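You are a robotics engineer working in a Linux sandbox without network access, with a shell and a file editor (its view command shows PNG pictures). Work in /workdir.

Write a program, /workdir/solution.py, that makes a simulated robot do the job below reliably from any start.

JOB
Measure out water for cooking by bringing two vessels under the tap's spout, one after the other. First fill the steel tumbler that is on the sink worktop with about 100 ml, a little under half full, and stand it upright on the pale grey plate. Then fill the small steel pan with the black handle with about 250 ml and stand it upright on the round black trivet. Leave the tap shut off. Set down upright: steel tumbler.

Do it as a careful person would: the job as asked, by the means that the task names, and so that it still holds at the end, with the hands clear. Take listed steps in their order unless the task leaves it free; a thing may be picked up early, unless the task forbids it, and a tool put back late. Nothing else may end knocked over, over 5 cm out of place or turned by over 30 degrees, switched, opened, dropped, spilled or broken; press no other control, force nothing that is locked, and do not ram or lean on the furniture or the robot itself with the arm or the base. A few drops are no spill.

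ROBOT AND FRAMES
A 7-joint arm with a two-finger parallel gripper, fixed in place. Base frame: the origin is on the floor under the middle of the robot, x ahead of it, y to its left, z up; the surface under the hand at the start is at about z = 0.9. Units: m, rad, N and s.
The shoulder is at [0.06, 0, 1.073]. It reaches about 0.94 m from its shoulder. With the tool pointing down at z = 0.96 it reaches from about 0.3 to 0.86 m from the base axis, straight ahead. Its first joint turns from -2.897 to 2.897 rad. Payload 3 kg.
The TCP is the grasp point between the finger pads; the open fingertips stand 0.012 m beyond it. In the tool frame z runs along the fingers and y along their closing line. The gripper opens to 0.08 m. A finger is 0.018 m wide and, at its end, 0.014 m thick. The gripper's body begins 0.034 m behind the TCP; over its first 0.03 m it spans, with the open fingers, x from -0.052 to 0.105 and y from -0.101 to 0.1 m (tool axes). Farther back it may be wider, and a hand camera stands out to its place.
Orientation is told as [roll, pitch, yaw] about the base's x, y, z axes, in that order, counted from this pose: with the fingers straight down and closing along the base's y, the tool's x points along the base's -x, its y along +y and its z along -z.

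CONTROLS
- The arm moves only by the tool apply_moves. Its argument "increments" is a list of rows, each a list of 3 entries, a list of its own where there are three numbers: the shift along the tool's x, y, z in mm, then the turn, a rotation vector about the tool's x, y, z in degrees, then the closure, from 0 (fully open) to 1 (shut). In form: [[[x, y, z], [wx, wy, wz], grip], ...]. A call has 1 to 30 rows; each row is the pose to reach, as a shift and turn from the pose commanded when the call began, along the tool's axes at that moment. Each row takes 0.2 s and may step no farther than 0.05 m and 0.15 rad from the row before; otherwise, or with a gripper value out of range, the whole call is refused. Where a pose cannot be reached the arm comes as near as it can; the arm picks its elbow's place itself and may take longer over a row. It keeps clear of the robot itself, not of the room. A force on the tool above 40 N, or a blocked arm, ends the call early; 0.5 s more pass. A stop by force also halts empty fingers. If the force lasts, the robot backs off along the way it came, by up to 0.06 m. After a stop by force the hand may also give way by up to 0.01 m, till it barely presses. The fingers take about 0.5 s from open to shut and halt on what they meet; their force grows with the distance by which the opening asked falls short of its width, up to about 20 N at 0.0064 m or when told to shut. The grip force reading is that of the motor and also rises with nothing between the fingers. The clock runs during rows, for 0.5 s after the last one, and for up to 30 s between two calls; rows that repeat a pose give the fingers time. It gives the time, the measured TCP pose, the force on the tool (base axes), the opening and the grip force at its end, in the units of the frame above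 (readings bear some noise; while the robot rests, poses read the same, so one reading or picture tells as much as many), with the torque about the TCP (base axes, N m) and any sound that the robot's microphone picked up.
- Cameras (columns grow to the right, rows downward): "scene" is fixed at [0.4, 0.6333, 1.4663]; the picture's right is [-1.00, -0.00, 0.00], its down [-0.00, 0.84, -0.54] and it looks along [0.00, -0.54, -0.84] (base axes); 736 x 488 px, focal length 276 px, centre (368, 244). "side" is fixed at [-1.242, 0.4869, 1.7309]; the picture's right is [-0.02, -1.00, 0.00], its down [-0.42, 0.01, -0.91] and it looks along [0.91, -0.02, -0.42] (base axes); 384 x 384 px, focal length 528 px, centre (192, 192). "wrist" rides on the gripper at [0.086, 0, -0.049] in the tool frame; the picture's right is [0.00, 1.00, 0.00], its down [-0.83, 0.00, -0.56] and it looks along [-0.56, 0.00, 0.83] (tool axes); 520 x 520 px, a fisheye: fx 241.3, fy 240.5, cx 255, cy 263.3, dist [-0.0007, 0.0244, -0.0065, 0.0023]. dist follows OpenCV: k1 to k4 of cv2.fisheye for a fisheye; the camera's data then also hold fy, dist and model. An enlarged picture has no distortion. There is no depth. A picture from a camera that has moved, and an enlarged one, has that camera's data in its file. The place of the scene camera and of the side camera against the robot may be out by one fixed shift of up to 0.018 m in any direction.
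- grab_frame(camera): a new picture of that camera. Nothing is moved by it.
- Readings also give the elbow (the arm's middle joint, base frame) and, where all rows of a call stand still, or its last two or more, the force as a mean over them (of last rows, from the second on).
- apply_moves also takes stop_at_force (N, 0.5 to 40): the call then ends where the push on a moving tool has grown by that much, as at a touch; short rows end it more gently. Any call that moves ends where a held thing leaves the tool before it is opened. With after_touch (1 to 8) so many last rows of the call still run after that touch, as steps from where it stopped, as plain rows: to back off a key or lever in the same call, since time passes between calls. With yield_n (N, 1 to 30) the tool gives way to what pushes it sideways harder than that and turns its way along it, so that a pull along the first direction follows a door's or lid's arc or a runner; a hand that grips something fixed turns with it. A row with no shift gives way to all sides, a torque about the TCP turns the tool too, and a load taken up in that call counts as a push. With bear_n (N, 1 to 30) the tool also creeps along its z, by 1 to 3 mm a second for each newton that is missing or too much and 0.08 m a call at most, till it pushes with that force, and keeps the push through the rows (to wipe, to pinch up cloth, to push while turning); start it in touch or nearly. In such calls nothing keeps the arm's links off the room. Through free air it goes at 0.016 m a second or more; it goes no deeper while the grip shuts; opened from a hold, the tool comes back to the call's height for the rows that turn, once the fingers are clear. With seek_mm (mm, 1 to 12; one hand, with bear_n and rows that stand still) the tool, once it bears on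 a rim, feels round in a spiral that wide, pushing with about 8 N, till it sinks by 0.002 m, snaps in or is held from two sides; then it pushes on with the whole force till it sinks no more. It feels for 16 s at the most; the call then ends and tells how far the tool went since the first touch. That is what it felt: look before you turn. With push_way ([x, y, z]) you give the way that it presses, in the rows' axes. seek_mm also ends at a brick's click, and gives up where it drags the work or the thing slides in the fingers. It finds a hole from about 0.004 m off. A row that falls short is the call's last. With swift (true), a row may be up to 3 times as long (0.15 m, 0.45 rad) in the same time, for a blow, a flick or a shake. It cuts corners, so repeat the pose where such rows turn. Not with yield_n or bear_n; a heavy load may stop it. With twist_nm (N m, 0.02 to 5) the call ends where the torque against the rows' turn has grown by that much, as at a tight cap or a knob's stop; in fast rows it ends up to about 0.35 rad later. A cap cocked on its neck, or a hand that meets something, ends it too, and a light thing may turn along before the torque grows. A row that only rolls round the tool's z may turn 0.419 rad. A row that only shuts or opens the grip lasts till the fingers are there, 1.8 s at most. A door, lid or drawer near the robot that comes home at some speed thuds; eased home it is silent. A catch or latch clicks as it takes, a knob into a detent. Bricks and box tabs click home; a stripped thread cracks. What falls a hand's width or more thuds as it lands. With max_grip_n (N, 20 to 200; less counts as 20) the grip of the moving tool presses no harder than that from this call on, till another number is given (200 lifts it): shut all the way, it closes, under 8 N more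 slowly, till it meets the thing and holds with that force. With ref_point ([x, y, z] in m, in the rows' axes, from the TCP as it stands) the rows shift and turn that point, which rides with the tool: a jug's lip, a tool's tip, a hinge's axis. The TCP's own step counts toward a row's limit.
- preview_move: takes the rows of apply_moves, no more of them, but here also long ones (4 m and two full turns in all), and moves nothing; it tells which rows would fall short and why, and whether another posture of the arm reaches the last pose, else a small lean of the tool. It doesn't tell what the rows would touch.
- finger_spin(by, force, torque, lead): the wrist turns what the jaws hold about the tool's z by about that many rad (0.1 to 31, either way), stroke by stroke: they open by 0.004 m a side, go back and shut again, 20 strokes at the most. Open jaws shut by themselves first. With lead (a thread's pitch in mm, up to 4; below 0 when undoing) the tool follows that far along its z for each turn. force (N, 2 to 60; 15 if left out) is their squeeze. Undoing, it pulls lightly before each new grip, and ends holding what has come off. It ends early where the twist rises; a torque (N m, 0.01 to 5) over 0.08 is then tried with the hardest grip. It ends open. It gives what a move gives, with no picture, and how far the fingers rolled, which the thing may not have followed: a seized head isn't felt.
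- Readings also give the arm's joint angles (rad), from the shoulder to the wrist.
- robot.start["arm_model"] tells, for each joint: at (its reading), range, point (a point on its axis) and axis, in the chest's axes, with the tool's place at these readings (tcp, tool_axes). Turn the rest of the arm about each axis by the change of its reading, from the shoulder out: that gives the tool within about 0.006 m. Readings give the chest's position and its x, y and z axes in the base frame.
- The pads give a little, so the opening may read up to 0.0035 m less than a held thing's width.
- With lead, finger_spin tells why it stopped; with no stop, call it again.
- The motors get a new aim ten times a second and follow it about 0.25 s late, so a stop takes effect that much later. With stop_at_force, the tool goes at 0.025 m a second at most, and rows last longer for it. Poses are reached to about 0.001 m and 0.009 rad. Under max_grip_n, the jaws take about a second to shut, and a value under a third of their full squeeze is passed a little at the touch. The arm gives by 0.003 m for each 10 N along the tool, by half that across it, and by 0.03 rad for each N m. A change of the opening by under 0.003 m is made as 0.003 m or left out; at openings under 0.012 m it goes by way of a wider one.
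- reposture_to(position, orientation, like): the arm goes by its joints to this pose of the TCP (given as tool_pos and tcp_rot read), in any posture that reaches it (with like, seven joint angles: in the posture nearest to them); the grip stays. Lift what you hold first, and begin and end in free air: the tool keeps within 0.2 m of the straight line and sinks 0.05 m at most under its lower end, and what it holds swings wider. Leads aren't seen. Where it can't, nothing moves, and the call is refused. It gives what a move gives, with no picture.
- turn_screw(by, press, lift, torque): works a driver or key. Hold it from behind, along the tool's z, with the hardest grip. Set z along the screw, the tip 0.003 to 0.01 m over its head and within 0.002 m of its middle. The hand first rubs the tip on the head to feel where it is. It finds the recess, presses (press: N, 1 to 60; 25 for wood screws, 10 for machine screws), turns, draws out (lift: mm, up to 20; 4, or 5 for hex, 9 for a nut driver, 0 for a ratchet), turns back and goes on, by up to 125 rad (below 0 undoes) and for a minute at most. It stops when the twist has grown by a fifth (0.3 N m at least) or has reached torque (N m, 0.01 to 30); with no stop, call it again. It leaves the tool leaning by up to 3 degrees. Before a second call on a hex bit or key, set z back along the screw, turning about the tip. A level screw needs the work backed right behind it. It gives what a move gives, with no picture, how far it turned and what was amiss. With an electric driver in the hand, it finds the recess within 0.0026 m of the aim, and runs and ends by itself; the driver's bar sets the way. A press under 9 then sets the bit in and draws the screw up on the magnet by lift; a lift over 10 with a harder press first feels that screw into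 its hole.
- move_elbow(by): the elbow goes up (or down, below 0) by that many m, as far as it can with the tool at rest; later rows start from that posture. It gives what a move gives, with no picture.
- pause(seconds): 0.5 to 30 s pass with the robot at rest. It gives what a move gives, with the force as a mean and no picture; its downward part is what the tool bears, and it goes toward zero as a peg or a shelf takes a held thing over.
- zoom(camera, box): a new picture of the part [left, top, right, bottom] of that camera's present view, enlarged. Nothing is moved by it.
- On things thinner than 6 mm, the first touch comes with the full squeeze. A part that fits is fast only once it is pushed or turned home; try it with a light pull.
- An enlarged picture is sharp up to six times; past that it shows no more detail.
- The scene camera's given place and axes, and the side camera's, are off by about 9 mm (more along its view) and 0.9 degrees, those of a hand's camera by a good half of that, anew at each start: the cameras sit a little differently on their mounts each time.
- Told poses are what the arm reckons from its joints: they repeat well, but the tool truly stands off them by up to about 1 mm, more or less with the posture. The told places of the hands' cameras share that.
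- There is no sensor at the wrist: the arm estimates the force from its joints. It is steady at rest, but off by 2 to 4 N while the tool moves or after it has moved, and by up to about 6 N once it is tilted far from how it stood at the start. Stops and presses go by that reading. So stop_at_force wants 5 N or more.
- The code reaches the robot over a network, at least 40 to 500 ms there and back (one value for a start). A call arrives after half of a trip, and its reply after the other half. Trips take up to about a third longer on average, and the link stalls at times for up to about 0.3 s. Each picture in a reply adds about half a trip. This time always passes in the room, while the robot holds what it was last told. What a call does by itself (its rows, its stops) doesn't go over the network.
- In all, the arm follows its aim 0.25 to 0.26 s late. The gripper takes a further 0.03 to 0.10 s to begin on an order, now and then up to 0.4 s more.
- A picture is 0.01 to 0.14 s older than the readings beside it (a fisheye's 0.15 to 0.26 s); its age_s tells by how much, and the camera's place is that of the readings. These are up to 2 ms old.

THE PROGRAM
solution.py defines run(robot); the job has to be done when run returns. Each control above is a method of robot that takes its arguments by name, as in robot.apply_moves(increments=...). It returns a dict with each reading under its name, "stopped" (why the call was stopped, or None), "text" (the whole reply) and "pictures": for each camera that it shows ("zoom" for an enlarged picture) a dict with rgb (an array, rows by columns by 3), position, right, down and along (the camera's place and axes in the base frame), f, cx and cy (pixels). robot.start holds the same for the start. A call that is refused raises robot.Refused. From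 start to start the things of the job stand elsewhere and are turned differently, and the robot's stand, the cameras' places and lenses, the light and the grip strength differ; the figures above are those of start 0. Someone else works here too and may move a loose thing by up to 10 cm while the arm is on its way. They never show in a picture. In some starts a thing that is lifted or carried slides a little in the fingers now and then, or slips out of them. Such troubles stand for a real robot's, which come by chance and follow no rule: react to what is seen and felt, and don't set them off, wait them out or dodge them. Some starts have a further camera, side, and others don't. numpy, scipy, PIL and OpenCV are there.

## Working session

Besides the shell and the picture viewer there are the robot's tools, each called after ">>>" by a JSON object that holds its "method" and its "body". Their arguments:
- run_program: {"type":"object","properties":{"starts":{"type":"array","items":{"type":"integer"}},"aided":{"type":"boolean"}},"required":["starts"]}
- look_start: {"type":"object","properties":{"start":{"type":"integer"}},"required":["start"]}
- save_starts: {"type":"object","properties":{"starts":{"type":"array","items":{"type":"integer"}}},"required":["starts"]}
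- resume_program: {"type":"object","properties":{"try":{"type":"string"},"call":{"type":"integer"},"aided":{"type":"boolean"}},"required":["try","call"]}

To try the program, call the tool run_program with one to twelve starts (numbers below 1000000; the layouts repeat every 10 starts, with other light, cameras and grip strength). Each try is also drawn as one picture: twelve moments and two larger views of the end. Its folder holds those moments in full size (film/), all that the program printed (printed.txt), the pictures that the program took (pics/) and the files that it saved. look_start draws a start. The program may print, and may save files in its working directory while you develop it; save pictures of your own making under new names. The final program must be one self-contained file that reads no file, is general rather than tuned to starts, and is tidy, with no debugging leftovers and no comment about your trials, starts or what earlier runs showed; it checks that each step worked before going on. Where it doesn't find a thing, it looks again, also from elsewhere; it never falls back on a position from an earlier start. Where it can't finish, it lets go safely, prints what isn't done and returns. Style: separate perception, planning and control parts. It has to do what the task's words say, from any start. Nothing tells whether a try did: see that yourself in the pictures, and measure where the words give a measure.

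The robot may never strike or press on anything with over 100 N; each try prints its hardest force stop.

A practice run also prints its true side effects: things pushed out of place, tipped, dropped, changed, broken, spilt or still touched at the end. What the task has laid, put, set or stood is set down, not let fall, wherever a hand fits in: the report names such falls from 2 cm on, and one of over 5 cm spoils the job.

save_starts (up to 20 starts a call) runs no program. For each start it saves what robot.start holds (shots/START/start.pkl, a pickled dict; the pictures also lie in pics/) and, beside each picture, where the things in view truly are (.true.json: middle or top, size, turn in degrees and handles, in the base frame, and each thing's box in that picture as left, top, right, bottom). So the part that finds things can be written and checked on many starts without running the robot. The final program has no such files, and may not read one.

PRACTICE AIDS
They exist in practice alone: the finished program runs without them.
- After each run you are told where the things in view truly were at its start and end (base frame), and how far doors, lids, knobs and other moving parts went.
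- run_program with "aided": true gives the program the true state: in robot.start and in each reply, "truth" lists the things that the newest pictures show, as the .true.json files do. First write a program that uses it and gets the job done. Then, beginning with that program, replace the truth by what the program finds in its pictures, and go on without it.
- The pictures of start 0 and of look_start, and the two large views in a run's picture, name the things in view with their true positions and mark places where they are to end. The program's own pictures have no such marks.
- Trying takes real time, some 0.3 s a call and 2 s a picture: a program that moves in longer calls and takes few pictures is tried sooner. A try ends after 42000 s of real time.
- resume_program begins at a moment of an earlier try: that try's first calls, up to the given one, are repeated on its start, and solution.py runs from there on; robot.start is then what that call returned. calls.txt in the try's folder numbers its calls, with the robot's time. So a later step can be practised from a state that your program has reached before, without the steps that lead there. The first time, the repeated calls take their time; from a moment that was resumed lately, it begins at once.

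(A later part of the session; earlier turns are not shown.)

```bash
cd /workdir/src; cat e_control.py f_job.py
```

```text
# ----------------------------------------------------------------- control

class Arm:
    """Moves the tool and keeps the latest readings."""

    ROW_TIME, MOST_ROWS = 0.2, 26

    def __init__(self, robot):
        self.robot = robot
        self.read(robot.start)
        self.pose = np.r_[self.position, robot.start["tcp_rot"][2], 0.0]
        self.closure = float(np.clip(1 - self.opening / 0.08, 0, 1))
        self.aim = self.position, self.axes

    def read(self, reply):
        self.position = np.array(reply["tool_pos"], float)
        self.axes = Rotation.from_euler("xyz", reply["tcp_rot"]).as_matrix() @ TOOL_DOWN
        self.q = np.array(reply["joint angles"], float)
        self.force = np.array(reply["wrist_force"], float)
        self.opening, self.time = reply["grip_width"], reply["time_s"]
        self.lost_hold = "left the tool" in (reply.get("stopped") or "")
        return reply

    def send(self, positions, axes, **how):
        """Run rows through these places of the tool. Tells why they stopped."""
        origin, basis = self.aim
        shifts = (positions - origin) @ basis * 1000
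        turns = Rotation.from_matrix(basis.T @ axes).as_rotvec(degrees=True)
        lead = int(max(length(shifts[0]) / 45, length(turns[0]) / 7.5)) + 1
        shifts, turns = ([*np.linspace(0, rows[0], lead + 1)[1:], *rows[1:]]
                         for rows in (shifts, turns))
        rows = [[s.tolist(), t.tolist(), self.closure] for s, t in zip(shifts, turns)]
        stopped = self.read(self.robot.apply_moves(increments=rows, **how))["stopped"]
        self.aim = (self.position, self.axes) if stopped else (positions[-1], axes[-1])
        return stopped

    def move(self, path, speed=0.2, **how):
        """Go through the poses, easing in and out. Tells whether it got there."""
        path = np.concatenate([[self.pose], np.reshape(path, (-1, 5))])
        path[:, 3] = np.unwrap(path[:, 3])
        steps = np.diff(path, axis=0)
        times = np.maximum(length(steps[:, :3]) / speed, length(steps[:, 3:]) / 0.6)
        times = np.r_[0, np.cumsum(times + 1e-6)]
        calls = int(np.ceil(times[-1] / self.ROW_TIME / (self.MOST_ROWS - 2)))
        for begin in np.arange(calls) * times[-1] / calls:
            count = int(np.ceil(times[-1] / calls / self.ROW_TIME)) + 2
            ramp = np.minimum(np.minimum(np.arange(count) + 1, count - np.arange(count)), 3)
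            when = begin + np.cumsum(ramp) / ramp.sum() * times[-1] / calls
            poses = np.stack([np.interp(when, times, part) for part in path.T], 1)
            stopped = self.send(poses[:, :3], tool_axes(poses), **how)
            misses = (length(poses[:, :3] - self.position)
                      + 0.1 * length(length(tool_axes(poses) - self.axes)))
            self.aim = self.position, self.axes
            if stopped or misses[-1] > 0.012:
                self.pose = np.r_[self.position, poses[misses.argmin(), 3:]]
                return False
            self.pose = poses[-1]
        return True

    def reposture(self, q):
        """Take another posture for the same pose."""
        x, y, z, yaw, lean = self.pose.tolist()
        self.read(self.robot.reposture_to(position=[x, y, z], like=q.tolist(),
                                          orientation=[0.0, -lean, wrap(yaw)]))
        self.aim = self.position, self.axes

    def grip(self, opening):
        """Set the fingers, and tell the opening that they come to."""
        self.closure = 1 - opening / 0.08
        self.send(self.aim[0][None], self.aim[1][None])
        return self.opening

    def swing(self, hub, axis, angle):
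        """Turn the tool's aim slowly about a line, unless that takes much force."""
        count = int(abs(angle) / 0.025) + 1
        turns = turn(axis, np.linspace(0, angle, count + 1)[1:])
        self.send(hub + turns @ (self.aim[0] - hub), turns @ self.aim[1], stop_at_force=30)

    def relax(self):
        """Aim at where the tool stands, so that it bears on nothing."""
        self.send(self.position[None], self.axes[None])
        self.pose = np.r_[self.position, self.pose[3:]]

    def wait(self, seconds):
        self.read(self.robot.pause(seconds=seconds))

    def picture(self, mount):
        return View(self.robot.grab_frame(camera="wrist")["pictures"]["wrist"], self.axes, mount)

    def enlarge(self, view, point, half=70):
        """A new, enlarged picture of the part of a view round a point."""
        x, y = np.clip(view.project(point)[0], half, len(view.shade) - half).astype(int).tolist()
        reply = self.robot.zoom(camera="wrist", box=[x - half, y - half, x + half, y + half])
        return View(reply["pictures"]["zoom"], self.axes, view.mount)


# ----------------------------------------------------------------- the job

ORDERS = (TUMBLER, 100, PLATE), (PAN, 250, TRIVET)
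THIN_STREAM, NUDGE = rad(5.7), rad(1.5)
TOUCH_FORCE, WEIGHING_TIME = 7, 1.0
MOST_TILT = 40                   # degrees, of a vessel under the tap

# Poses in the sink's frame, as (point, yaw, lean), for looking at the worktop.
OVERVIEW = (-0.38, 0.42, 1.2), 0, 0
STREAM_VIEW = (-0.35, 0.15, 1.17), -35, 5
SURVEY = ((-0.36, 0.25, 1.22), 90, 0), OVERVIEW, ((-0.36, 0.28, 1.22), -80, 0), STREAM_VIEW


class Job:
    def __init__(self, robot):
        self.robot = robot
        self.arm, self.scene = Arm(robot), Scene()
        self.planner = Planner(Kinematics(robot.start))
        self.held, self.how = None, None
        self.lever, self.tap_shut = 0.0, True
        self.water = {vessel.name: 0.0 for vessel, _, _ in ORDERS}
        self.weighings, self.done = [], set()

    # Moving and looking

    def carried(self):
        """The held vessel where it now is, as a list."""
        if not self.held:
            return []
        foot = self.arm.position + self.arm.axes @ self.how.in_tool(0)
        return [self.held.at(foot, self.arm.pose[3] - rad(self.how.yaw))]

    def check_hold(self):
        if self.held and (self.arm.lost_hold or self.arm.opening < 0.6 * self.how.widths[0]):
            raise Dropped(f"the {self.held.name} slipped from the fingers")

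    def move(self, path, speed, **how):
        arrived = self.arm.move(path, speed, **how)
        self.check_hold()
        return arrived

    def go(self, options, without=()):
        """Go to the first pose of the best option, and return that option.
        The things named may be touched in the rest of it."""
        arm, kinematics = self.arm, self.planner.kinematics
        hand = np.array(HAND_SPHERES + finger_spheres(arm.opening))
        load = load_spheres(self.held, self.how) if self.held else np.zeros((0, 4))
        rooms = [Room(self.scene.sink, self.scene.things.values(), names) for names in ((), without)]
        for swivel in (0.0, 0.0, 0.7, -0.7):
            if abs(arm.q[2] - swivel) > 0.2 and not self.held:
                q = kinematics.swivelled(arm.q, arm.pose, swivel)
                centres, radii = kinematics.spheres(np.linspace(arm.q, q, 12), hand)
                if (rooms[0].distances(centres) - radii).min() > 0.025:
                    arm.reposture(q)
            route, option, clear = self.planner.best(arm.q, arm.pose, options, rooms, hand, load)
            if clear and self.move(route, 0.15 if self.held else 0.2):
                return option
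        raise Trouble("no clear way for the arm")

    def picture(self):
        """A picture, which also tells if a held tumbler has turned in the fingers."""
        view = self.arm.picture(self.scene.mount)
        if self.held and self.held.wall:
            lean = held_lean(self.held, np.array(self.how.point), self.arm.position, view)
            if lean is not None and abs(lean - self.how.lean) > 5:
                self.how = replace(self.how, lean=lean)
        return view

    def view_from(self, point, yaw, lean):
        self.go([[self.scene.sink.pose(point, yaw, lean)]])
        return self.picture()

    def look_at(self, name):
        """Take a picture and renew the scene. Tells whether the thing was
        seen (None if its place is out of sight)."""
        view, thing = self.picture(), self.scene.things[name]
        if thing.wall and view.position[2] < thing.place[2] + thing.height:
            return flanks_shown(thing, view)
        self.scene.glance(view, self.carried(), but=name)
        return self.scene.follow(name, view, self.carried())

    def find_sink(self):
        arm, scene = self.arm, self.scene
        views = [View(self.robot.start["pictures"]["wrist"], arm.axes, scene.mount)]
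        for swing in (-40, 80, None):
            scene.sink = spot_sink(views)
            if scene.sink:
                return
            if swing:
                arm.move(arm.pose + [0, 0, 0, rad(swing), 0])
                views.append(self.picture())
        raise Trouble("the sink was not found")

    def survey(self):
        """Measure the sink and the camera's seat, and find all the things."""
        scene = self.scene
        scene.things = {"unseen": Thing("unseen", 0.45, 0.23).at(scene.sink.out((-0.2, 0.7, TOP)))}
        for _ in range(2):
            views = [self.view_from(*spec) for spec in SURVEY]
            sink = measure_sink(scene.sink, views, scene.mount)
            if sink:
                break
            scene.mount[:] = 0
            scene.sink = spot_sink(views) or scene.sink
        else:
            raise Trouble("the sink's outline was not made out")
        scene.sink, scene.things = sink, {}
        for shape in (MIXER, BOTTLE):
            scene.locate(shape, views)
        self.find([shape for shape in (PLATE, TRIVET, PAN, TUMBLER) if not scene.locate(shape, views)])

    def find(self, shapes):
        """Look all over the worktop for things, from several places."""
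        for shift in ((-0.02, 0.06, 0), (0.03, 0.14, 0.02)):
            if shapes:
                views = [self.view_from(np.add(point, shift), *angles) for point, *angles in SURVEY[:3]]
                shapes = [shape for shape in shapes if not self.scene.locate(shape, views)]
        if shapes:
            raise Trouble("not found standing on the worktop: " + ", ".join(s.name for s in shapes))

    def approach(self, name, ways):
        """Follow one of the ways to a thing, with a look at it before each
        step, and start anew where it has moved or is not seen. A close look
        may fail once the look from farther off has borne the place out again.
        Returns the way's last pose, which is still to be gone to."""
        blind, doubted = [], set()
        for _ in range(6):
            options = ways(self.scene.things[name])
            fresh = [way for way in options if all(abs(wrap(way[0][3] - b)) > 0.6 for b in blind)]
            way = self.go(fresh or options, without=(name,))
            for step in range(1, len(way)):
                seen = self.look_at(name)
                missing = seen is False or (seen is None and step == 1)
                excused = step in doubted if step > 1 else self.held and len(blind) > 1
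                renewed = min(ways(self.scene.things[name]), key=lambda w: pose_gap(w[-1], way[-1]))
                moved = pose_gap(renewed[-1], way[-1]) > 0.01
                if moved or (missing and not excused):
                    break
                if step == len(way) - 1:
                    return renewed[-1]
                way[step:] = renewed[step:]
                if not self.move(way[step], 0.05, stop_at_force=TOUCH_FORCE):
                    break
            print('   approach broke', name, step, seen, moved)  # DEV
            doubted = set() if moved else doubted | {step}
            self.move(way[step - 1::-1], 0.08)
            if step == 1 and missing:
                blind.append(way[0][3])
                if not self.held:
                    self.find([self.scene.things[name]])
        raise Trouble(f"the hand did not get to the {name}")

    # The tap

    def lever_bearing(self):
        u, _, z = self.scene.sink.into(self.arm.position) - LEVER_HUB
        return np.arctan2(-u, z)

    def swing_lever(self, angle):
        """Turn the held lever by an angle. Tells how far it followed."""
        sink, before = self.scene.sink, self.lever_bearing()
        self.arm.swing(sink.out(LEVER_HUB), -sink.axes[:, 1], angle)
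        followed = self.lever_bearing() - before
        self.lever += followed
        print('   lever is %.2f after %.2f' % (np.degrees(self.lever), np.degrees(followed)))  # DEV
        return followed

    def seat_lever(self):
        """Ease the held lever home till it gives no more. Tells whether it is there."""
        self.arm.relax()
        self.swing_lever(-self.lever - NUDGE)
        if not any(self.swing_lever(-NUDGE) > -NUDGE / 3 for _ in range(6)):
            return False
        self.arm.relax()
        self.lever = 0.0
        return True

    def turn_lever(self, goal):
        """Take the lever, set it to an angle from its stop, and let go.
        Tells whether that was done."""
        arm = self.arm
        arm.grip(0.04)
        hover, grip = self.go(lever_grips(self.scene.sink, self.lever), without=("lever", "hub"))
        seated = (arm.move(grip, 0.05, stop_at_force=10) and 0.008 < arm.grip(0.0) < 0.016
                  and self.seat_lever())
        for _ in range(3):
            if seated and self.lever < goal - rad(0.8):
                self.swing_lever(goal - self.lever)
        arm.relax()
        arm.grip(0.04)
        arm.move(hover, 0.1)
        return seated

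    def water_runs(self):
        view = self.view_from(*STREAM_VIEW)
        middle = self.scene.sink.out(OUTLET - 0.15 * UP)
        return stream_shown(self.arm.enlarge(view, middle), self.scene.sink)

    def open_tap(self):
        self.tap_shut = False
        for more in rad([0, 1.5, 3]):
            if self.turn_lever(THIN_STREAM + more) and self.water_runs():
                return
        raise Trouble("no water came from the tap")

    def shut_tap(self):
        self.go([[self.scene.sink.pose(*STREAM_VIEW)]])
        for _ in range(3):
            if self.turn_lever(0.0) and not self.water_runs():
                self.tap_shut = True
                return
        raise Trouble("the tap did not shut")

    # The vessels

    def pick(self, name):
        arm, how = self.arm, HANDLING[name]
        for _ in range(3):
            arm.grip(how.opening)
            grip = self.approach(name, vessel_grips)
            if (arm.move(grip, 0.05, stop_at_force=TOUCH_FORCE)
                    and how.widths[0] < arm.grip(0.0) < how.widths[1]):
                self.held, self.how = self.scene.things.pop(name), how
                droop = how.fill_reach * (grip[4] - rad(how.lean))
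                self.move(shifted(grip, (0.035 + droop) * UP), 0.05)
                return
            arm.grip(how.opening)
            arm.move(lead_in(how, arm.pose)[::-1], 0.08)
        raise Trouble(f"the fingers got no hold of the {name}")

    def fill(self, amount):
        """Hold the vessel in the stream, weighing it, till it has its amount.
        Tells whether it sat well enough in the fingers for that."""
        arm, name, readings = self.arm, self.held.name, []
        beside, under = self.go(fill_poses(self.how, self.scene.sink), without=("stream",))
        if self.held.wall:
            self.picture()
        if self.how.fill_lean - self.how.lean > MOST_TILT:
            return False
        if not self.move(under, 0.15):
            raise Trouble(f"the {name} did not get under the spout")
        began, before = arm.time, self.water[name]
        self.weighings.append(readings)
        cycle, left = 0.0, np.inf
        while left > cycle:
            arm.wait(WEIGHING_TIME)
            self.check_hold()
            readings.append((arm.time, *arm.force))
            flow = likely_flow(self.lever, *weighed_flow(self.weighings))
            own, error = weighed_flow([readings])
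            if len(readings) > 5 and own + 3 * error < 0.4 * TAP_FLOW * (self.lever - LEVER_PLAY):
                self.move(beside, 0.15)
                raise Trouble(f"no water runs into the {name}")
            cycle = (arm.time - began) / len(readings)
            way_out = cycle - WEIGHING_TIME + 1.0
            left = (amount - before) / flow - (arm.time - began) - way_out
        time.sleep(max(left, 0))
        self.move(beside, 0.15)
        self.water[name] = before + flow * (arm.time - began)
        print('   flow %.2f own %.2f +- %.2f lever %.2f in stream %.2f' % (flow, own, error, TAP_FLOW * (self.lever - LEVER_PLAY), arm.time - began))  # DEV
        print(f"{name}: {self.water[name]:.0f} ml")
        return True

    def set_down(self, pose):
        """Lower the vessel till it bears, and let go. Tells whether it bore
        at the height that was expected."""
        bears = not self.move(shifted(pose, -0.012 * UP), 0.02, stop_at_force=TOUCH_FORCE)
        if not bears or self.arm.position[2] - pose[2] > 0.022:
            self.move(shifted(pose, 0.04 * UP), 0.05)
            return False
        vessel = self.carried()[0]
        foot = pose[2] - self.how.point[2]
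        self.let_go()
        self.scene.things[vessel.name] = vessel.at((*vessel.place[:2], foot), vessel.frame.heading)
        return True

    def let_go(self):
        """Open the fingers and, unless the spout is over them, draw them up."""
        arm, self.held = self.arm, None
        arm.grip(self.how.opening)
        if self.scene.sink.into(arm.position)[1] > 0.17:
            arm.move(lead_in(self.how, arm.pose)[::-1], 0.08)

    def stand(self, support):
        for _ in range(3):
            if self.set_down(self.approach(support, lambda thing: stand_poses(self.how, thing))):
                return
        raise Trouble(f"the {self.held.name} did not come to stand on the {support}")

    def serve(self, vessel, amount, support):
        """Fill a vessel, unless it is filled, and stand it on its support."""
        name = vessel.name
        for _ in range(4):
            try:
                self.pick(name)
                if self.water[name] > 0.92 * amount or self.fill(amount):
                    self.stand(support.name)
                else:
                    self.put_back()
            except Dropped as trouble:
                print(trouble)
                self.let_go()
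            if name not in self.scene.things or not self.look_at(name):
                self.find([vessel])
            if self.water[name] > 0 and self.scene.stands_on(name, support.name):
                self.done.add(name)
                return
        raise Trouble(f"the {name} does not stand on the {support.name}")

    # The whole

    def check_all(self):
        """Look at the finished work, and put right what is not in its place."""
        for vessel, amount, support in ORDERS:
            view = self.view_from(*OVERVIEW)
            self.find([shape for shape in (support, vessel)
                       if self.scene.follow(shape.name, view) is False])
            if not self.scene.stands_on(vessel.name, support.name):
                self.done.discard(vessel.name)
                self.serve(vessel, amount, support)

    def do(self):
        self.find_sink()
        self.survey()
        self.open_tap()
        for order in ORDERS:
            self.serve(*order)
        self.shut_tap()
        self.check_all()

    def put_back(self):
        """Stand the held vessel where it was taken from."""
        if self.held:
            spot = Thing("spot", 0, 0).at(self.held.place)
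            way = self.go([way[1:] for way in stand_poses(self.how, spot)])
            self.set_down(way[-1])

    def give_up(self):
        """Leave things safe, as far as that can be done."""
        for step in (self.put_back, self.shut_tap):
            try:
                if self.held or not self.tap_shut:
                    step()
            except (Trouble, self.robot.Refused) as trouble:
                print(trouble)
        for vessel, amount, support in ORDERS:
            if vessel.name not in self.done:
                print(f"Not done: {amount} ml in the {vessel.name}, stood on the {support.name}")
        if not self.tap_shut:
            print("Not done: the tap is not shut")


def run(robot):
    robot = Spy(robot)  # DEV
    job = Job(robot)
    try:
        job.do()
        print("Done: both vessels are filled and stand in their places, and the tap is shut")
    except (Trouble, robot.Refused) as trouble:
        print("Stopped:", trouble)
        job.give_up()
```

```bash
cd /workdir/src; cat c_see.py; cat spy.py x_lean.py x_level.py
```

```text
# -------------------------------------------------------------- perception

class View:
    """A picture of the hand's camera. The mount is the error of that camera's
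    seat: a shift and a rotation vector in the tool's axes."""

    def __init__(self, picture, tool, mount):
        self.lens, self.tool, self.mount = picture, tool, mount
        self.position = np.array(picture["position"], float)
        self.axes = np.array([picture[k] for k in ("right", "down", "along")], float).T
        self.shade = cv2.GaussianBlur(np.log(picture["rgb"] + np.float32(12)), (0, 0), 0.7)

    def project(self, points, mount=None):
        """Pixels of points, and which of them the picture shows."""
        lens, mount = self.lens, self.mount if mount is None else mount
        rays = points - self.position - self.tool @ mount[:3]
        axes = Rotation.from_rotvec(self.tool @ mount[3:]).as_matrix() @ self.axes
        x, y, z = np.moveaxis(rays @ axes, -1, 0)
        off = np.hypot(x, y) + 1e-9
        angle = np.arctan2(off, z)
        if lens.get("model") == "fisheye":
            bent = angle * np.polyval([*lens["dist"][::-1], 1], angle ** 2)
        else:
            bent = np.tan(np.minimum(angle, 1.4))
        pixels = np.stack([lens["cx"] + lens["f"] * bent * x / off,
                           lens["cy"] + lens.get("fy", lens["f"]) * bent * y / off], -1)
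        inside = ((pixels > 2) & (pixels < np.array(self.shade.shape[1::-1]) - 3)).all(-1)
        past_hand = rays @ self.tool[:, 2] > -0.3 * (rays @ self.tool[:, 0])
        return pixels, inside & past_hand & (angle < 1.08)

    def sample(self, pixels):
        """The colours at a two-dimensional array of pixels."""
        return cv2.remap(self.shade, pixels.astype(np.float32), None, cv2.INTER_LINEAR,
                         borderMode=cv2.BORDER_REPLICATE)

    def hidden(self, points, things):
        """Which points lie behind one of the things."""
        rays, hidden = points - self.position, np.zeros(len(points), bool)
        for middles, radii in (thing.discs for thing in things):
            middles = (middles - self.position)[:, None]
            share = middles[..., 2] / (rays[:, 2] - 1e-9)
            misses = length(share[..., None] * rays - middles)
            hidden |= ((share > 0) & (share < 1) & (misses < radii[:, None])).any(0)
        return hidden

    def across(self, points, steps):
        """The colours at pixel steps across a line, the normals of its
        picture, and which points are shown."""
        pixels, shown = self.project(points)
        along = np.gradient(pixels, axis=0)
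        along /= length(along)[:, None] + 1e-9
        normals = along[:, ::-1] * [-1, 1]
        comb = pixels[:, None] + steps[:, None] * normals[:, None]
        return (sum(self.sample(comb + side * along[:, None]) for side in (-1, 0, 1)) / 3,
                normals, shown)

    def trace(self, points, cue, reach):
        """For each point of an edge: how many pixels off the picture's edge
        lies, up to the reach, along which normal, how surely, and whether the
        point is shown at all."""
        steps = np.arange(-reach - 1, reach + 1.01, 0.25)
        colours, normals, shown = self.across(points, steps)
        rise, steps = colours[:, 8:] - colours[:, :-8], steps[4:-4]
        rise = length(rise) / 3 ** 0.5 if cue is None else rise @ cue
        rise[:, 1:-1] *= (rise[:, 1:-1] >= rise[:, 2:]) & (rise[:, 1:-1] >= rise[:, :-2])
        rise[:, [0, -1]] = 0
        best = (rise * (1 - 0.4 * (steps / reach) ** 2)).argmax(1)
        sure = np.clip((rise[np.arange(len(best)), best] - 0.03) / 0.08, 0, 1)
        return steps[best], normals, sure * shown, shown


class Grid:
    """Cells on level planes, for seeing the pictures as if from above."""

    def __init__(self, frame, low, high, step):
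        self.step = step
        u, v = (np.arange(a, b, step) for a, b in zip(low, high))
        self.cells = frame.out(np.stack(np.meshgrid(u, v, 0.0, indexing="ij"), -1)[:, :, 0])

    def mean(self, views, height, measure):
        """Each cell's measure of the colours, over the views that show it."""
        total, count = 0, 0
        for view in views:
            pixels, shown = view.project(self.cells + height * UP)
            total = total + shown * measure(view.sample(pixels))
            count = count + shown
        return total / np.maximum(count, min(len(views), 2))

    def slopes(self, views, height, cue):
        """The way that the cue grows, near 1 in length at a clear edge."""
        def slope(colours):
            rise = np.array(np.gradient(cv2.GaussianBlur(colours @ cue, (0, 0), 1.0)))
            return rise / (np.hypot(*rise) + 0.02)
        return self.mean(views, height, slope)

    def match(self, slopes, edges):
        """How well edges fit the slopes, with their origin at each cell."""
        points = np.concatenate(edges)[:, :2]
        along = np.concatenate([np.gradient(edge, axis=0) for edge in edges])[:, :2]
        normals = along[:, ::-1] * [1, -1] / length(along)[:, None]
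        cells = np.round(points / self.step).astype(int)
        half = np.abs(cells).max()
        stamp = np.zeros((2 * half + 1, 2 * half + 1, 2), np.float32)
        np.add.at(stamp, tuple((cells + half).T), normals / len(cells))
        return sum(cv2.filter2D(np.float32(slopes[k]), -1, stamp[..., k],
                                borderType=cv2.BORDER_CONSTANT) for k in (0, 1))

    def peaks(self, fit, count):
        """The cells that fit best, some way apart."""
        fit, found = fit.copy(), []
        for _ in range(count):
            found.append(self.cells.reshape(-1, 3)[fit.argmax()])
            fit[length(self.cells - found[-1]) < 0.025] = -np.inf
        return found


def grid_round(place, half):
    return Grid(Frame(place), (-half, -half), (half, half), 0.003)


def traces(frame, edges, views, reach, others):
    """Trace a frame's edges in the views, within a reach in metres."""
    for view in views:
        for edge in edges:
            points = frame.out(edge.points)
            scale = view.lens["f"] / length(points - view.position).mean()
            pixels = max(round(reach * scale), 2)
            offsets, normals, sure, shown = view.trace(points, edge.cue, pixels)
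            shown &= ~view.hidden(points, others)
            weights = sure * shown / (1 + (1.5 * offsets / pixels) ** 4)
            yield view, edge, offsets, normals, weights, shown


def agreement(frame, edges, views, reach=0.001, others=()):
    """The share of the shown edges that the pictures bear out, and the share
    of the edges that is shown."""
    found, shown = np.hstack([trace[-2:] for trace in traces(frame, edges, views, reach, others)])
    return found.sum() / max(shown.sum(), 1), shown.mean()


def align(frame, edges, views, reaches, others=(), mount=None):
    """Shift and turn a frame till its edges lie on those of the pictures.
    A mount, if given, is corrected along with it."""
    def pixels(view, edge, x):
        placed = Frame((x[0], x[1], frame.origin[2]), x[2]).out(edge.points)
        return view.project(placed, None if mount is None else x[3:])[0]

    x = np.r_[frame.origin[:2], frame.heading, [] if mount is None else mount]
    guess = np.r_[x[:3], 0 * x[3:]]
    spread = np.array([0.01, 0.01, 0.1] + [0.005] * 3 + [0.008] * 3)[:len(x)]
    for reach in reaches:
        rows, misses = [np.diag(1 / spread)], [(guess - x) / spread]
        for view, edge, offsets, normals, weights, _ in traces(frame, edges, views, reach, others):
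            moved = np.array([pixels(view, edge, x + step) for step in 1e-5 * np.eye(len(x))])
            rows.append((((moved - pixels(view, edge, x)) * normals).sum(2) * weights).T / 1e-5)
            misses.append(offsets * weights)
        x += np.linalg.lstsq(np.concatenate(rows), np.concatenate(misses), rcond=None)[0]
        frame = Frame((x[0], x[1], frame.origin[2]), x[2])
        if mount is not None:
            mount[:] = x[3:]
    return frame


def spot_sink(views):
    """The sink's frame, or None, from pictures taken anywhere near it."""
    grid = Grid(Frame((0, 0, 0)), (-0.6, -1.2), (1.5, 1.2), 0.008)
    slopes = [cv2.GaussianBlur(part, (0, 0), 1.0) for part in grid.slopes(views, TOP, BLUE)]
    edges = [edge.points[::int(edge.cue @ BLUE / 2)] for edge in SINK_OUTLINE]
    tries = []
    for heading in rad(np.arange(-120, 121, 2.0)):
        fit = grid.match(slopes, [Frame((0, 0, 0), heading).out(edge) for edge in edges])
        fit[grid.cells @ level(heading) < -FRONT_EDGE] = 0
        tries.append((fit.max(), Frame(grid.peaks(fit, 1)[0], heading)))
    sink = align(max(tries, key=lambda t: t[0])[1], SINK_OUTLINE, views, (0.02, 0.02, 0.015))
    score, shown = agreement(sink, SINK_OUTLINE, views, 0.015)
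    print('   spot_sink %.2f %.2f %.2f' % (max(t[0] for t in tries), score, shown))  # DEV
    return sink if score > 0.3 and shown > 0.4 else None


def measure_sink(sink, views, mount):
    """The sink's frame, or None, from pictures all round. Corrects the mount."""
    reaches = 0.03, 0.03, 0.02, 0.012, 0.008, 0.005, 0.003, 0.003
    sink = align(sink, SINK_OUTLINE, views, reaches, mount=mount)
    print('   measure_sink %.2f' % agreement(sink, SINK_OUTLINE, views)[0], np.round(mount * 1000, 1))  # DEV
    return sink if agreement(sink, SINK_OUTLINE, views)[0] > 0.4 else None


def confirm(thing, views, others):
    """The thing as the pictures show it close to where it is thought to be,
    and how well they bear it out (None if they show too little of it)."""
    if agreement(thing.frame, thing.outline, views, others=others)[1] < 0.3:
        return thing, None
    frame = align(thing.frame, thing.outline, views, (0.008, 0.006, 0.003, 0.002), others)
    return replace(thing, frame=frame), agreement(frame, thing.outline, views, others=others)[0]


def search(shape, views, grid, others):
    """The best place for a thing that stands on the grid, and its score."""
    fit = sum(grid.match(grid.slopes(views, edge.points[0, 2], edge.cue), [edge.points])
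              for edge in shape.rings if edge.cue is not None)
    found = []
    for place in grid.peaks(fit, 4):
        thing = shape.at(place)
        if shape.handle:
            sides = shape.outline[len(shape.rings):]
            thing = max((shape.at(place, heading) for heading in rad(np.arange(0, 360, 4))),
                        key=lambda t: np.prod(agreement(t.frame, sides, views, 0.008)))
        found.append(confirm(thing, views, others))
    return max(((thing, score or 0.0) for thing, score in found), key=lambda pair: pair[1])


def flanks_shown(thing, view):
    """Whether a view from the side shows both flanks where they should be."""
    steps = np.arange(-30.0, 31.0)
    for flank in thing.contour(thing.frame.into(view.position))[:2]:
        colours = view.across(thing.frame.out(flank[15:]), steps)[0]
        contrast = np.percentile(length(colours[:, 2:] - colours[:, :-2]), 30, axis=0)
        print('   flank', steps[1:-1][contrast.argmax()], round(contrast.max() / np.median(contrast), 1))  # DEV
        if abs(steps[1:-1][contrast.argmax()]) > 10 or contrast.max() < 2 * np.median(contrast):
            return False
    return True


def held_lean(vessel, point, tcp, view):
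    """The hand's lean in degrees against a vessel that it holds at a point,
    from the vessel's contour; None if that is not made out."""
    def contrast(lean):
        axes = view.tool @ tool_axes([0, 0, 0, 0, rad(lean)]).T
        sides = [view.across(tcp + (line - point) @ axes.T, np.array([-1.5, 1.5]))[0]
                 for line in vessel.contour((view.position - tcp) @ axes + point)]
        return np.minimum(length(np.diff(sides, axis=2)) / 0.15, 1).mean()
    lean = max(range(-12, 31), key=contrast)
    print('   held lean', lean, round(float(contrast(lean)), 2))  # DEV
    return lean if contrast(lean) > 0.5 else None


def search_red(shape, views, grid, others):
    """The best place for a thing that is known by its red parts, and its score."""
    def red(colours):
        return np.float32(colours[..., 0] - colours[..., 1:].max(-1) > 0.4)
    fit = sum(cv2.blur(np.float32(grid.mean(views, height, red)),
                       (2 * round(radius / grid.step) + 1,) * 2)
              for radius, height in shape.red) / len(shape.red)
    for other in others:
        fit[length(grid.cells - other.place) < other.radius + shape.radius] = 0
    print('   red', shape.name, fit.max())  # DEV
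    return shape.at(grid.peaks(fit, 1)[0]), fit.max()


def stream_shown(view, sink):
    """Whether a thin, pale thread hangs from the outlet in an enlarged view."""
    fall = sink.out(np.linspace(OUTLET - 0.06 * UP, OUTLET - 0.19 * UP, 260))
    colours, _, shown = view.across(fall, np.arange(-40.0, 41.0))
    thin = cv2.morphologyEx(np.float32(colours @ LIGHT), cv2.MORPH_TOPHAT, np.ones((1, 17)))
    thread = cv2.morphologyEx(thin, cv2.MORPH_OPEN, np.ones((15, 1)))
    print('   stream', (shown & (thread[:, 15:-15].max(1) > 0.08)).mean())  # DEV
    return (shown & (thread[:, 15:-15].max(1) > 0.08)).mean() > 0.12


class Scene:
    """What is known of the sink and of the things that stand by it."""

    SURE = 0.58

    def __init__(self):
        self.sink, self.things, self.mount = None, {}, np.zeros(6)

    def others(self, name):
        return [thing for thing in self.things.values() if thing.name != name and thing.rings]

    def locate(self, shape, views):
        """Search for a thing wherever it may stand. Tells whether it is found."""
        worktop = Grid(Frame(self.sink.origin + TOP * UP, self.sink.heading),
                       (-0.65, 0.1), (0.15, 1.05), 0.003)
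        others = self.others(shape.name)
        if shape.red:
            found = [search_red(shape, views, worktop, self.things.values())]
        else:
            found = [search(shape, views, worktop, others)]
        for support in others:
            if support.floor and not shape.floor:
                around = grid_round(support.place + support.floor * UP, 0.18)
                thing, score = search(shape, views, around, others)
                if length(thing.place - support.place) < support.radius:
                    found.append((thing, score))
        print('   locate', shape.name, [(np.round(t.place, 3).tolist(), round(float(s), 2)) for t, s in found])  # DEV
        return self.accept(*max(found, key=lambda pair: pair[1]))

    def accept(self, thing, score):
        if score > self.SURE:
            self.things[thing.name] = thing
        return bool(score > self.SURE)

    def follow(self, name, view, held=()):
        """Renew a thing's place from a picture, also if it has been shifted.
        Tells whether it was seen (None if its place is out of sight)."""
        thing, others = self.things[name], self.others(name) + list(held)
        seen, score = confirm(thing, [view], others)
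        print('   follow', name, np.round(seen.place, 4), '%.1f' % np.degrees(seen.frame.heading), score and round(score, 2))  # DEV
        if score is None:
            return None
        if score < self.SURE:
            around = grid_round(thing.place, 0.11 + thing.radius)
            seen, score = search(thing, [view], around, others)
            print('   searched', name, np.round(seen.place, 4), '%.1f' % np.degrees(seen.frame.heading), round(score, 2))  # DEV
        return self.accept(seen, score)

    def glance(self, view, held, but):
        """Note which of the things that a picture shows from above have been shifted."""
        for thing in self.others(but):
            camera = view.position - thing.place - thing.height * UP
            if camera[2] > 0.55 * length(camera[:2]):
                self.follow(thing.name, view, held)
            if length(self.things[thing.name].place - thing.place) < 0.015:
                self.things[thing.name] = thing

    def stands_on(self, vessel, support):
        return length((self.things[vessel].place - self.things[support].place)[:2]) < 0.025


def weighed_flow(weighings):
    """Millilitres a second, and their likely error, from runs of (time, force)
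    readings. The force reading jumps now and then; each stretch between two
    jumps has its own zero."""
    runs = [np.array(run) for run in weighings if len(run) > 1]
    if not runs:
        return 0.0, np.inf
    steps = [np.diff(run[:, 1:], axis=0) for run in runs]
    usual = np.median(np.concatenate(steps), axis=0) * UP
    wobbles = [length(step - usual) for step in steps]
    noise = max(np.median(np.concatenate(wobbles)) / 2.2, 0.05)
    rise, span = 0.0, 1e-9
    for run, wobble in zip(runs, wobbles):
        for stretch in np.split(run, np.flatnonzero(wobble > 5.8 * noise) + 1):
            times = stretch[:, 0] - stretch[:, 0].mean()
            rise, span = rise - times @ stretch[:, 3], span + times @ times
    return rise / span / WEIGHT_OF_ML, noise / span ** 0.5 / WEIGHT_OF_ML


def likely_flow(lever, weighed, error):
    """The flow by the lever's angle and by weight, each as far as it is sure.
    The arm's scale of force is less sure than the tap's setting."""
    expected = TAP_FLOW * (lever - LEVER_PLAY)
    doubt = np.hypot(error, 0.08 * expected)
    flow = expected + (weighed - expected) / (1 + (doubt / (0.05 * expected)) ** 2)
    return np.clip(flow, weighed - 2.5 * doubt, weighed + 2.5 * doubt)

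import pickle, time as _time, builtins
_log = open('log.txt', 'w')


def print(*a, **k):
    builtins.print(*a, file=_log, flush=True)
    if not str(a[0]).startswith(' '): builtins.print(*a)


SPY_NAMES = set('survey find open_tap shut_tap turn_lever water_runs pick approach fill stand set_down let_go serve check_all give_up go'.split())


class Spy:
    """Development wrapper: logs calls and saves pictures."""
    def __init__(self, robot):
        self.robot, self.start, self.Refused = robot, robot.start, robot.Refused
        self.truth, self.n, self.t0, self.tag = {}, 0, _time.time(), ''
        self.note('start', robot.start, {})

    def note(self, name, o, kw):
        extra = {k: v for k, v in kw.items() if k != 'increments'}
        if 'tool_pos' not in o:
            print('  #%d %s (%.0fs) %s %s' % (self.n, name, _time.time() - self.t0, extra, self.tag))
            o = dict({k: v for k, v in self.last.items() if k not in ('pictures', 'truth', 'text')}, **o)
        else:
            self.last = o
            print('  #%d %s t %.1f (%.0fs) p %s r %s F %s T %s w %s %s q %s %s %s' % (
            self.n, name[:5], o['time_s'], _time.time() - self.t0, o['tool_pos'], o['tcp_rot'], o['wrist_force'], o['ft_torque'], o['grip_width'],
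            o['finger_force'], np.round(o['joint angles'], 2).tolist(), extra or '', o.get('stopped') or ''), self.tag)
        for line in o['text'].split('\n'):
            if any(w in line for w in ('sound', 'hear', 'short', 'thud', 'micro')): print('      TEXT', line)
        for t in o.get('truth') or []:
            old = self.truth.get(t['name'])
            self.truth[t['name']] = t
            if old and (np.abs(np.subtract(old['centre'], t['centre'])).max() > 0.0025 or abs(old.get('now', 0) - t.get('now', 0)) > 0.05 or abs(old.get('tilt', 0) - t.get('tilt', 0)) > 1):
                from scipy.spatial.transform import Rotation as R
                axes = R.from_euler('xyz', o['tcp_rot']).as_matrix() @ TOOL_DOWN
                print('      TRUE', t['name'], t['centre'], 'tilt', t.get('tilt'), 'yaw', t.get('yaw'), 'now', t.get('now'), 'in tool', np.round((np.array(t['centre']) - o['tool_pos']) @ axes, 3))
        if o.get('pictures'):
            pickle.dump(dict(o, tag=self.tag, known=dict(self.truth)), open('p%03d.pkl' % self.n, 'wb'))
        self.n += 1

    def __getattr__(self, name):
        def call(**kw):
            import traceback
            self.tag = '/'.join(f.name for f in traceback.extract_stack()[:-1] if f.name in SPY_NAMES)
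            o = getattr(self.robot, name)(**kw)
            self.note(name, o, kw)
            return o
        return call



_grips = vessel_grips


def vessel_grips(vessel):
    global SHOULDER
    if vessel.handle:
        SHOULDER = vessel.frame.out((-0.135 - 0.24, 0, 0))
    return _grips(vessel)


_do = Job.do
SPY_NAMES.add('level')


def level_pictures(self):
    def level(name, shift, h):
        v = self.scene.things[name]
        heading = np.arctan2(v.place[1], v.place[0])
        options = [[Frame(v.place, heading + rad(a)).pose((0.086 - shift, 0, v.height + h), 0, 0)] for a in range(-120, 121, 30)]
        self.go(options)
        view = self.arm.picture(self.scene.mount)
        self.arm.enlarge(view, v.place + v.height * 0.7 * UP, 55 if v.wall else 85)
    print('   MOUNT', self.scene.mount.tolist())
    for name in (TUMBLER.name, PAN.name):
        print('   PLACE', name, self.scene.things[name].place.tolist())
        for shift, h in ((0.01, 0.16), (0.075, 0.16)) if name != PAN.name else ((0.03, 0.17), (0.17, 0.11)):
            level(name, shift, h)


def do(self):
    _do(self)
    try:
        level_pictures(self)
    except Trouble as t:
        print('level pictures failed', t)


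Job.do = do
```

```bash
cd /workdir/runs; ls | tail -20; ls 023*; tail -60 023_start19/log.txt | cut -c1-260
```

```text
020_start35
020_start39
020_start40
020_start41
020_start42
020_start43
020_start44
020_start46
020_start47
020_start48
021_start11
021_start12
021_start13
021_start15
022_start16
022_start17
022_start43
022_start46
023_start14
023_start19
023_start14:
calls.txt
film
film.png
log.txt
p000.pkl
p002.pkl
p004.pkl
p007.pkl
p009.pkl
p025.pkl
p026.pkl
p030.pkl
p032.pkl
p034.pkl
p039.pkl
p050.pkl
p052.pkl
p056.pkl
p060.pkl
p062.pkl
p069.pkl
p071.pkl
p078.pkl
p080.pkl
p099.pkl
p100.pkl
pics
printed.txt
solution.py

023_start19:
calls.txt
film
film.png
log.txt
p000.pkl
p002.pkl
p004.pkl
p007.pkl
p009.pkl
p025.pkl
p026.pkl
p029.pkl
p031.pkl
p033.pkl
p038.pkl
p050.pkl
p052.pkl
p056.pkl
p060.pkl
p062.pkl
p065.pkl
p068.pkl
p070.pkl
p077.pkl
p079.pkl
p086.pkl
p088.pkl
p107.pkl
p108.pkl
pics
printed.txt
solution.py
  #72 apply t 145.8 (596s) p [0.3106, 0.1695, 0.9491] r [-0.005, -0.222, 3.127] F [1.2, 1.1, 3.3] T [-0.23, 0.05, -0.07] w 0.0016 23.9 q [0.47, -0.47, 0.08, 2.86, 0.19, 0.95, -2.72]   serve/pick
  #73 apply t 147.5 (610s) p [0.3106, 0.1695, 0.9491] r [0.0, -0.22, 3.126] F [1.7, 1.7, 3.0] T [-0.25, 0.12, -0.06] w 0.0559 0.0 q [0.46, -0.47, 0.08, 2.85, 0.19, 0.95, -2.72]   serve/pick
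  #74 apply t 150.5 (633s) p [0.3105, 0.1698, 1.0888] r [0.001, -0.229, 3.115] F [0.1, 0.4, 0.1] T [0.03, 0.01, -0.02] w 0.0559 0.1 q [0.44, -0.67, 0.07, 2.62, 0.15, 1.4, -2.66]   serve/pick
  #75 apply t 151.4 (641s) p [0.3105, 0.1698, 1.0884] r [0.001, -0.229, 3.115] F [0.2, 0.5, 0.2] T [0.02, 0.01, -0.02] w 0.0559 0.2 q [0.44, -0.67, 0.07, 2.62, 0.16, 1.4, -2.66]   serve/pick
   plan cost 8.9 clear 0.036 at [29, 0, 39] swivel 0.09 end 0.09 [0.31  0.17  0.949] [179.  13.] [ 0.46 -0.46  0.09  2.85  0.19  0.95 -2.72] top 1.089
  #76 apply t 153.6 (657s) p [0.3103, 0.1698, 1.0885] r [0.0, -0.22, 3.124] F [1.0, -0.1, 0.5] T [0.01, 0.15, -0.05] w 0.0559 0.0 q [0.45, -0.68, 0.07, 2.62, 0.15, 1.39, -2.67]   serve/pick/approach/go
  #77 grab_frame (659s) {'camera': 'wrist'} serve/pick/approach
   follow plate [0.6056 0.3308 0.9   ] -1.5 None
   follow trivet [0.3785 0.3355 0.9   ] -0.3 0.58
   searched trivet [0.3778 0.336  0.9   ] -0.0 0.74
   follow pan [0.4453 0.1677 0.9   ] -0.7 0.92
  #78 apply t 158.5 (691s) p [0.3104, 0.1695, 0.9991] r [0.0, -0.222, 3.124] F [1.1, 1.0, 2.0] T [-0.08, 0.12, 0.16] w 0.0559 0.1 q [0.47, -0.57, 0.07, 2.79, 0.17, 1.12, -2.69] {'stop_at_force': 7}  serve/pick/approach
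  #79 grab_frame (696s) {'camera': 'wrist'} serve/pick/approach
   follow trivet [0.3789 0.3351 0.9   ] -0.3 0.65
   follow pan [0.4457 0.1672 0.9   ] -0.8 0.73
  #80 apply t 161.9 (719s) p [0.3109, 0.1691, 0.9493] r [0.002, -0.229, 3.133] F [0.1, 0.6, 2.2] T [0.04, -0.02, 0.02] w 0.0559 0.1 q [0.48, -0.46, 0.07, 2.85, 0.18, 0.96, -2.72] {'stop_at_force': 7}  serve/pick
  #81 apply t 163.2 (730s) p [0.311, 0.1691, 0.9495] r [-0.002, -0.231, 3.133] F [0.4, 0.2, 2.2] T [0.12, 0.06, 0.0] w 0.0019 24.1 q [0.48, -0.46, 0.06, 2.85, 0.18, 0.96, -2.72]   serve/pick
  #82 apply t 164.6 (741s) p [0.3109, 0.1691, 0.949] r [-0.004, -0.232, 3.133] F [-0.7, 0.9, 3.3] T [0.07, -0.04, 0.01] w 0.0563 0.0 q [0.48, -0.46, 0.06, 2.85, 0.18, 0.96, -2.72]   serve/pick
  #83 apply t 167.6 (765s) p [0.3103, 0.1684, 1.0889] r [-0.007, -0.223, 3.124] F [1.1, 1.9, 0.9] T [-0.19, 0.13, -0.07] w 0.0563 0.1 q [0.46, -0.68, 0.05, 2.62, 0.15, 1.4, -2.67]   serve/pick
  #84 apply t 168.5 (773s) p [0.3103, 0.1685, 1.0887] r [-0.007, -0.223, 3.124] F [1.1, 1.9, 0.9] T [-0.19, 0.12, -0.07] w 0.0563 0.1 q [0.46, -0.68, 0.05, 2.62, 0.15, 1.4, -2.67]   serve/pick
   plan cost 8.9 clear 0.036 at [29, 0, 39] swivel 0.08 end 0.08 [0.311 0.169 0.949] [179.  13.] [ 0.47 -0.46  0.08  2.85  0.18  0.95 -2.72] top 1.089
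  #85 apply t 170.5 (785s) p [0.3108, 0.1689, 1.0888] r [0.002, -0.222, 3.131] F [1.1, 0.6, 1.9] T [0.07, 0.2, -0.07] w 0.0563 0.1 q [0.46, -0.68, 0.06, 2.62, 0.14, 1.4, -2.67]   serve/pick/approach/go
  #86 grab_frame (787s) {'camera': 'wrist'} serve/pick/approach
   follow plate [0.6056 0.3308 0.9   ] -1.5 None
   follow trivet [0.3781 0.3359 0.9   ] -0.3 0.62
   follow pan [0.4454 0.168  0.9   ] -0.6 0.93
  #87 apply t 175.4 (818s) p [0.3098, 0.1699, 0.9992] r [0.005, -0.23, 3.131] F [2.1, -0.5, 5.2] T [0.15, 0.15, -0.05] w 0.0563 0.0 q [0.45, -0.57, 0.08, 2.78, 0.17, 1.13, -2.7] {'stop_at_force': 7}  serve/pick/approach
  #88 grab_frame (821s) {'camera': 'wrist'} serve/pick/approach
   follow trivet [0.3787 0.3354 0.9   ] -0.3 0.64
   follow pan [0.4455 0.1673 0.9   ] -0.7 0.69
  #89 apply t 178.8 (845s) p [0.3106, 0.1692, 0.9489] r [-0.007, -0.224, 3.133] F [0.0, 0.7, 2.4] T [-0.07, -0.13, 0.01] w 0.0563 0.0 q [0.47, -0.46, 0.08, 2.85, 0.19, 0.95, -2.73] {'stop_at_force': 7}  serve/pick
  #90 apply t 180.0 (855s) p [0.3106, 0.1691, 0.9491] r [-0.009, -0.225, 3.128] F [1.1, 0.4, 2.7] T [0.03, -0.01, -0.01] w 0.0016 24.1 q [0.47, -0.46, 0.07, 2.85, 0.19, 0.95, -2.72]   serve/pick
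  #91 apply t 181.3 (866s) p [0.3104, 0.1693, 0.9491] r [-0.001, -0.224, 3.126] F [1.7, 2.1, 3.6] T [-0.15, 0.04, 0.07] w 0.0555 0.0 q [0.46, -0.46, 0.08, 2.85, 0.19, 0.95, -2.72]   serve/pick
  #92 apply t 184.2 (891s) p [0.3103, 0.1689, 1.0895] r [-0.001, -0.224, 3.126] F [1.3, 2.2, 0.4] T [-0.13, 0.18, 0.04] w 0.0555 0.1 q [0.45, -0.68, 0.06, 2.62, 0.15, 1.4, -2.67]   serve/pick
Stopped: the fingers got no hold of the pan
   plan cost 18.0 clear 0.028 at [23, 1, 1] swivel 0.11 end 0.11 [ 0.439 -0.089  1.17 ] [-35.   5.] [-0.35 -0.6   0.11  2.41  0.03  1.25  0.35] top 1.170
  #93 apply t 189.2 (932s) p [0.5553, 0.0361, 1.1249] r [-0.005, -0.145, 1.262] F [0.5, 1.4, 2.3] T [-0.1, -0.04, -0.21] w 0.0555 0.1 q [0.04, -0.22, -0.02, 2.19, 0.15, 1.12, -1.29]   give_up/shut_tap/go
  #94 apply t 193.6 (969s) p [0.4379, -0.0896, 1.1702] r [0.0, -0.087, -0.618] F [2.8, -0.4, 1.3] T [0.31, 0.3, 0.03] w 0.0555 0.0 q [-0.35, -0.6, 0.11, 2.41, 0.03, 1.25, 0.35]   give_up/shut_tap/go
  #95 apply t 194.8 (979s) p [0.4382, -0.0891, 1.1702] r [0.0, -0.087, -0.616] F [2.9, -0.4, 1.2] T [0.31, 0.32, 0.01] w 0.0396 0.1 q [-0.35, -0.6, 0.11, 2.41, 0.03, 1.25, 0.35]   give_up/shut_tap/turn_lever
   plan cost 39.4 clear 0.022 at [22, 0, 11] swivel 0.33 end -0.13 [ 0.781 -0.305  1.038] [35. 70.] [-0.49  0.66 -0.13  1.46  1.51  1.12 -2.02] top 1.358
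  #96 apply t 200.5 (1026s) p [0.7344, -0.3362, 1.0574] r [-0.01, -1.22, 0.618] F [0.2, -3.4, 2.8] T [0.03, 0.36, 0.1] w 0.0396 0.0 q [-0.55, 0.57, -0.15, 1.56, 1.48, 1.19, -2.04]   give_up/shut_tap/turn_lever/go
  #97 apply t 203.9 (1054s) p [0.7815, -0.304, 1.0381] r [0.016, -1.222, 0.602] F [-0.1, -2.2, 1.8] T [-0.1, 0.2, 0.06] w 0.0396 0.1 q [-0.5, 0.66, -0.12, 1.46, 1.5, 1.12, -2.01] {'stop_at_force': 10}  give_up/shut_tap/turn_lever
  #98 apply t 205.0 (1063s) p [0.7816, -0.3039, 1.0379] r [0.014, -1.222, 0.604] F [-0.5, -1.8, 2.2] T [-0.14, 0.27, 0.08] w 0.0114 23.8 q [-0.5, 0.66, -0.11, 1.46, 1.5, 1.12, -2.02]   give_up/shut_tap/turn_lever
      TRUE tap lever [0.786, -0.298, 0.972] tilt None yaw None now 4.9 in tool [0.06  0.002 0.029]
  #99 apply t 205.9 (1071s) p [0.7817, -0.3039, 1.0379] r [0.012, -1.222, 0.604] F [-0.4, -1.8, 2.2] T [-0.11, 0.15, 0.16] w 0.0114 24.1 q [-0.5, 0.66, -0.11, 1.46, 1.5, 1.12, -2.02]   give_up/shut_tap/turn_lever
  #100 apply t 207.7 (1081s) p [0.789, -0.3039, 1.0379] r [0.136, -1.127, 0.488] F [-10.4, 1.3, 1.3] T [-0.27, -0.16, 0.07] w 0.0116 24.3 q [-0.46, 0.69, -0.14, 1.39, 1.4, 1.11, -1.87] {'stop_at_force': 30}  give_up/shut_tap/turn_lever
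      TRUE tap lever [0.788, -0.298, 0.972] tilt None yaw None now -0.0 in tool [0.059 0.002 0.03 ]
   lever is 0.07 after -4.86
  #101 apply t 208.8 (1083s) p [0.7891, -0.3038, 1.0379] r [0.162, -1.108, 0.464] F [-19.1, 5.3, 1.9] T [-0.3, -0.14, 0.05] w 0.0117 24.3 q [-0.46, 0.69, -0.15, 1.38, 1.38, 1.11, -1.84] {'stop_at_force': 30}  give_up/shut_tap/turn_lever
   lever is 0.00 after -0.07
  #102 apply t 209.8 (1086s) p [0.7891, -0.3038, 1.038] r [0.143, -1.112, 0.473] F [-1.4, -1.7, 2.3] T [-0.28, 0.1, -0.01] w 0.0116 23.9 q [-0.46, 0.68, -0.15, 1.4, 1.39, 1.1, -1.86]   give_up/shut_tap/turn_lever
  #103 apply t 210.8 (1088s) p [0.7891, -0.3038, 1.038] r [0.127, -1.112, 0.487] F [-1.5, -2.9, 2.8] T [-0.23, 0.3, 0.09] w 0.0116 24.1 q [-0.45, 0.68, -0.15, 1.4, 1.39, 1.09, -1.86]   give_up/shut_tap/turn_lever
  #104 apply t 211.9 (1090s) p [0.789, -0.3039, 1.038] r [0.146, -1.114, 0.461] F [-0.6, -2.7, 2.7] T [-0.13, 0.31, -0.01] w 0.0404 0.1 q [-0.45, 0.68, -0.15, 1.4, 1.4, 1.09, -1.86]   give_up/shut_tap/turn_lever
  #105 apply t 213.9 (1094s) p [0.7346, -0.3367, 1.058] r [0.0, -1.222, 0.602] F [0.8, -0.8, 0.2] T [-0.07, 0.27, 0.11] w 0.0404 0.0 q [-0.56, 0.57, -0.14, 1.55, 1.47, 1.18, -2.04]   give_up/shut_tap/turn_lever
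   plan cost 24.5 clear 0.023 at [23, 1, 1] swivel 0.30 end 0.14 [ 0.439 -0.089  1.17 ] [-35.   5.] [-0.39 -0.6   0.14  2.41  0.05  1.25  0.33] top 1.311
  #106 apply t 219.2 (1103s) p [0.4377, -0.0892, 1.1699] r [0.0, -0.092, -0.618] F [1.0, -0.2, 1.1] T [0.0, 0.14, 0.03] w 0.0404 0.0 q [-0.42, -0.61, 0.17, 2.41, 0.07, 1.24, 0.32]   give_up/shut_tap/water_runs/go
  #107 grab_frame (1104s) {'camera': 'wrist'} give_up/shut_tap/water_runs
  #108 zoom (1106s) {'camera': 'wrist', 'box': [164, 243, 304, 383]} give_up/shut_tap/water_runs
   stream 0.0
Not done: 250 ml in the pan, stood on the trivet
```

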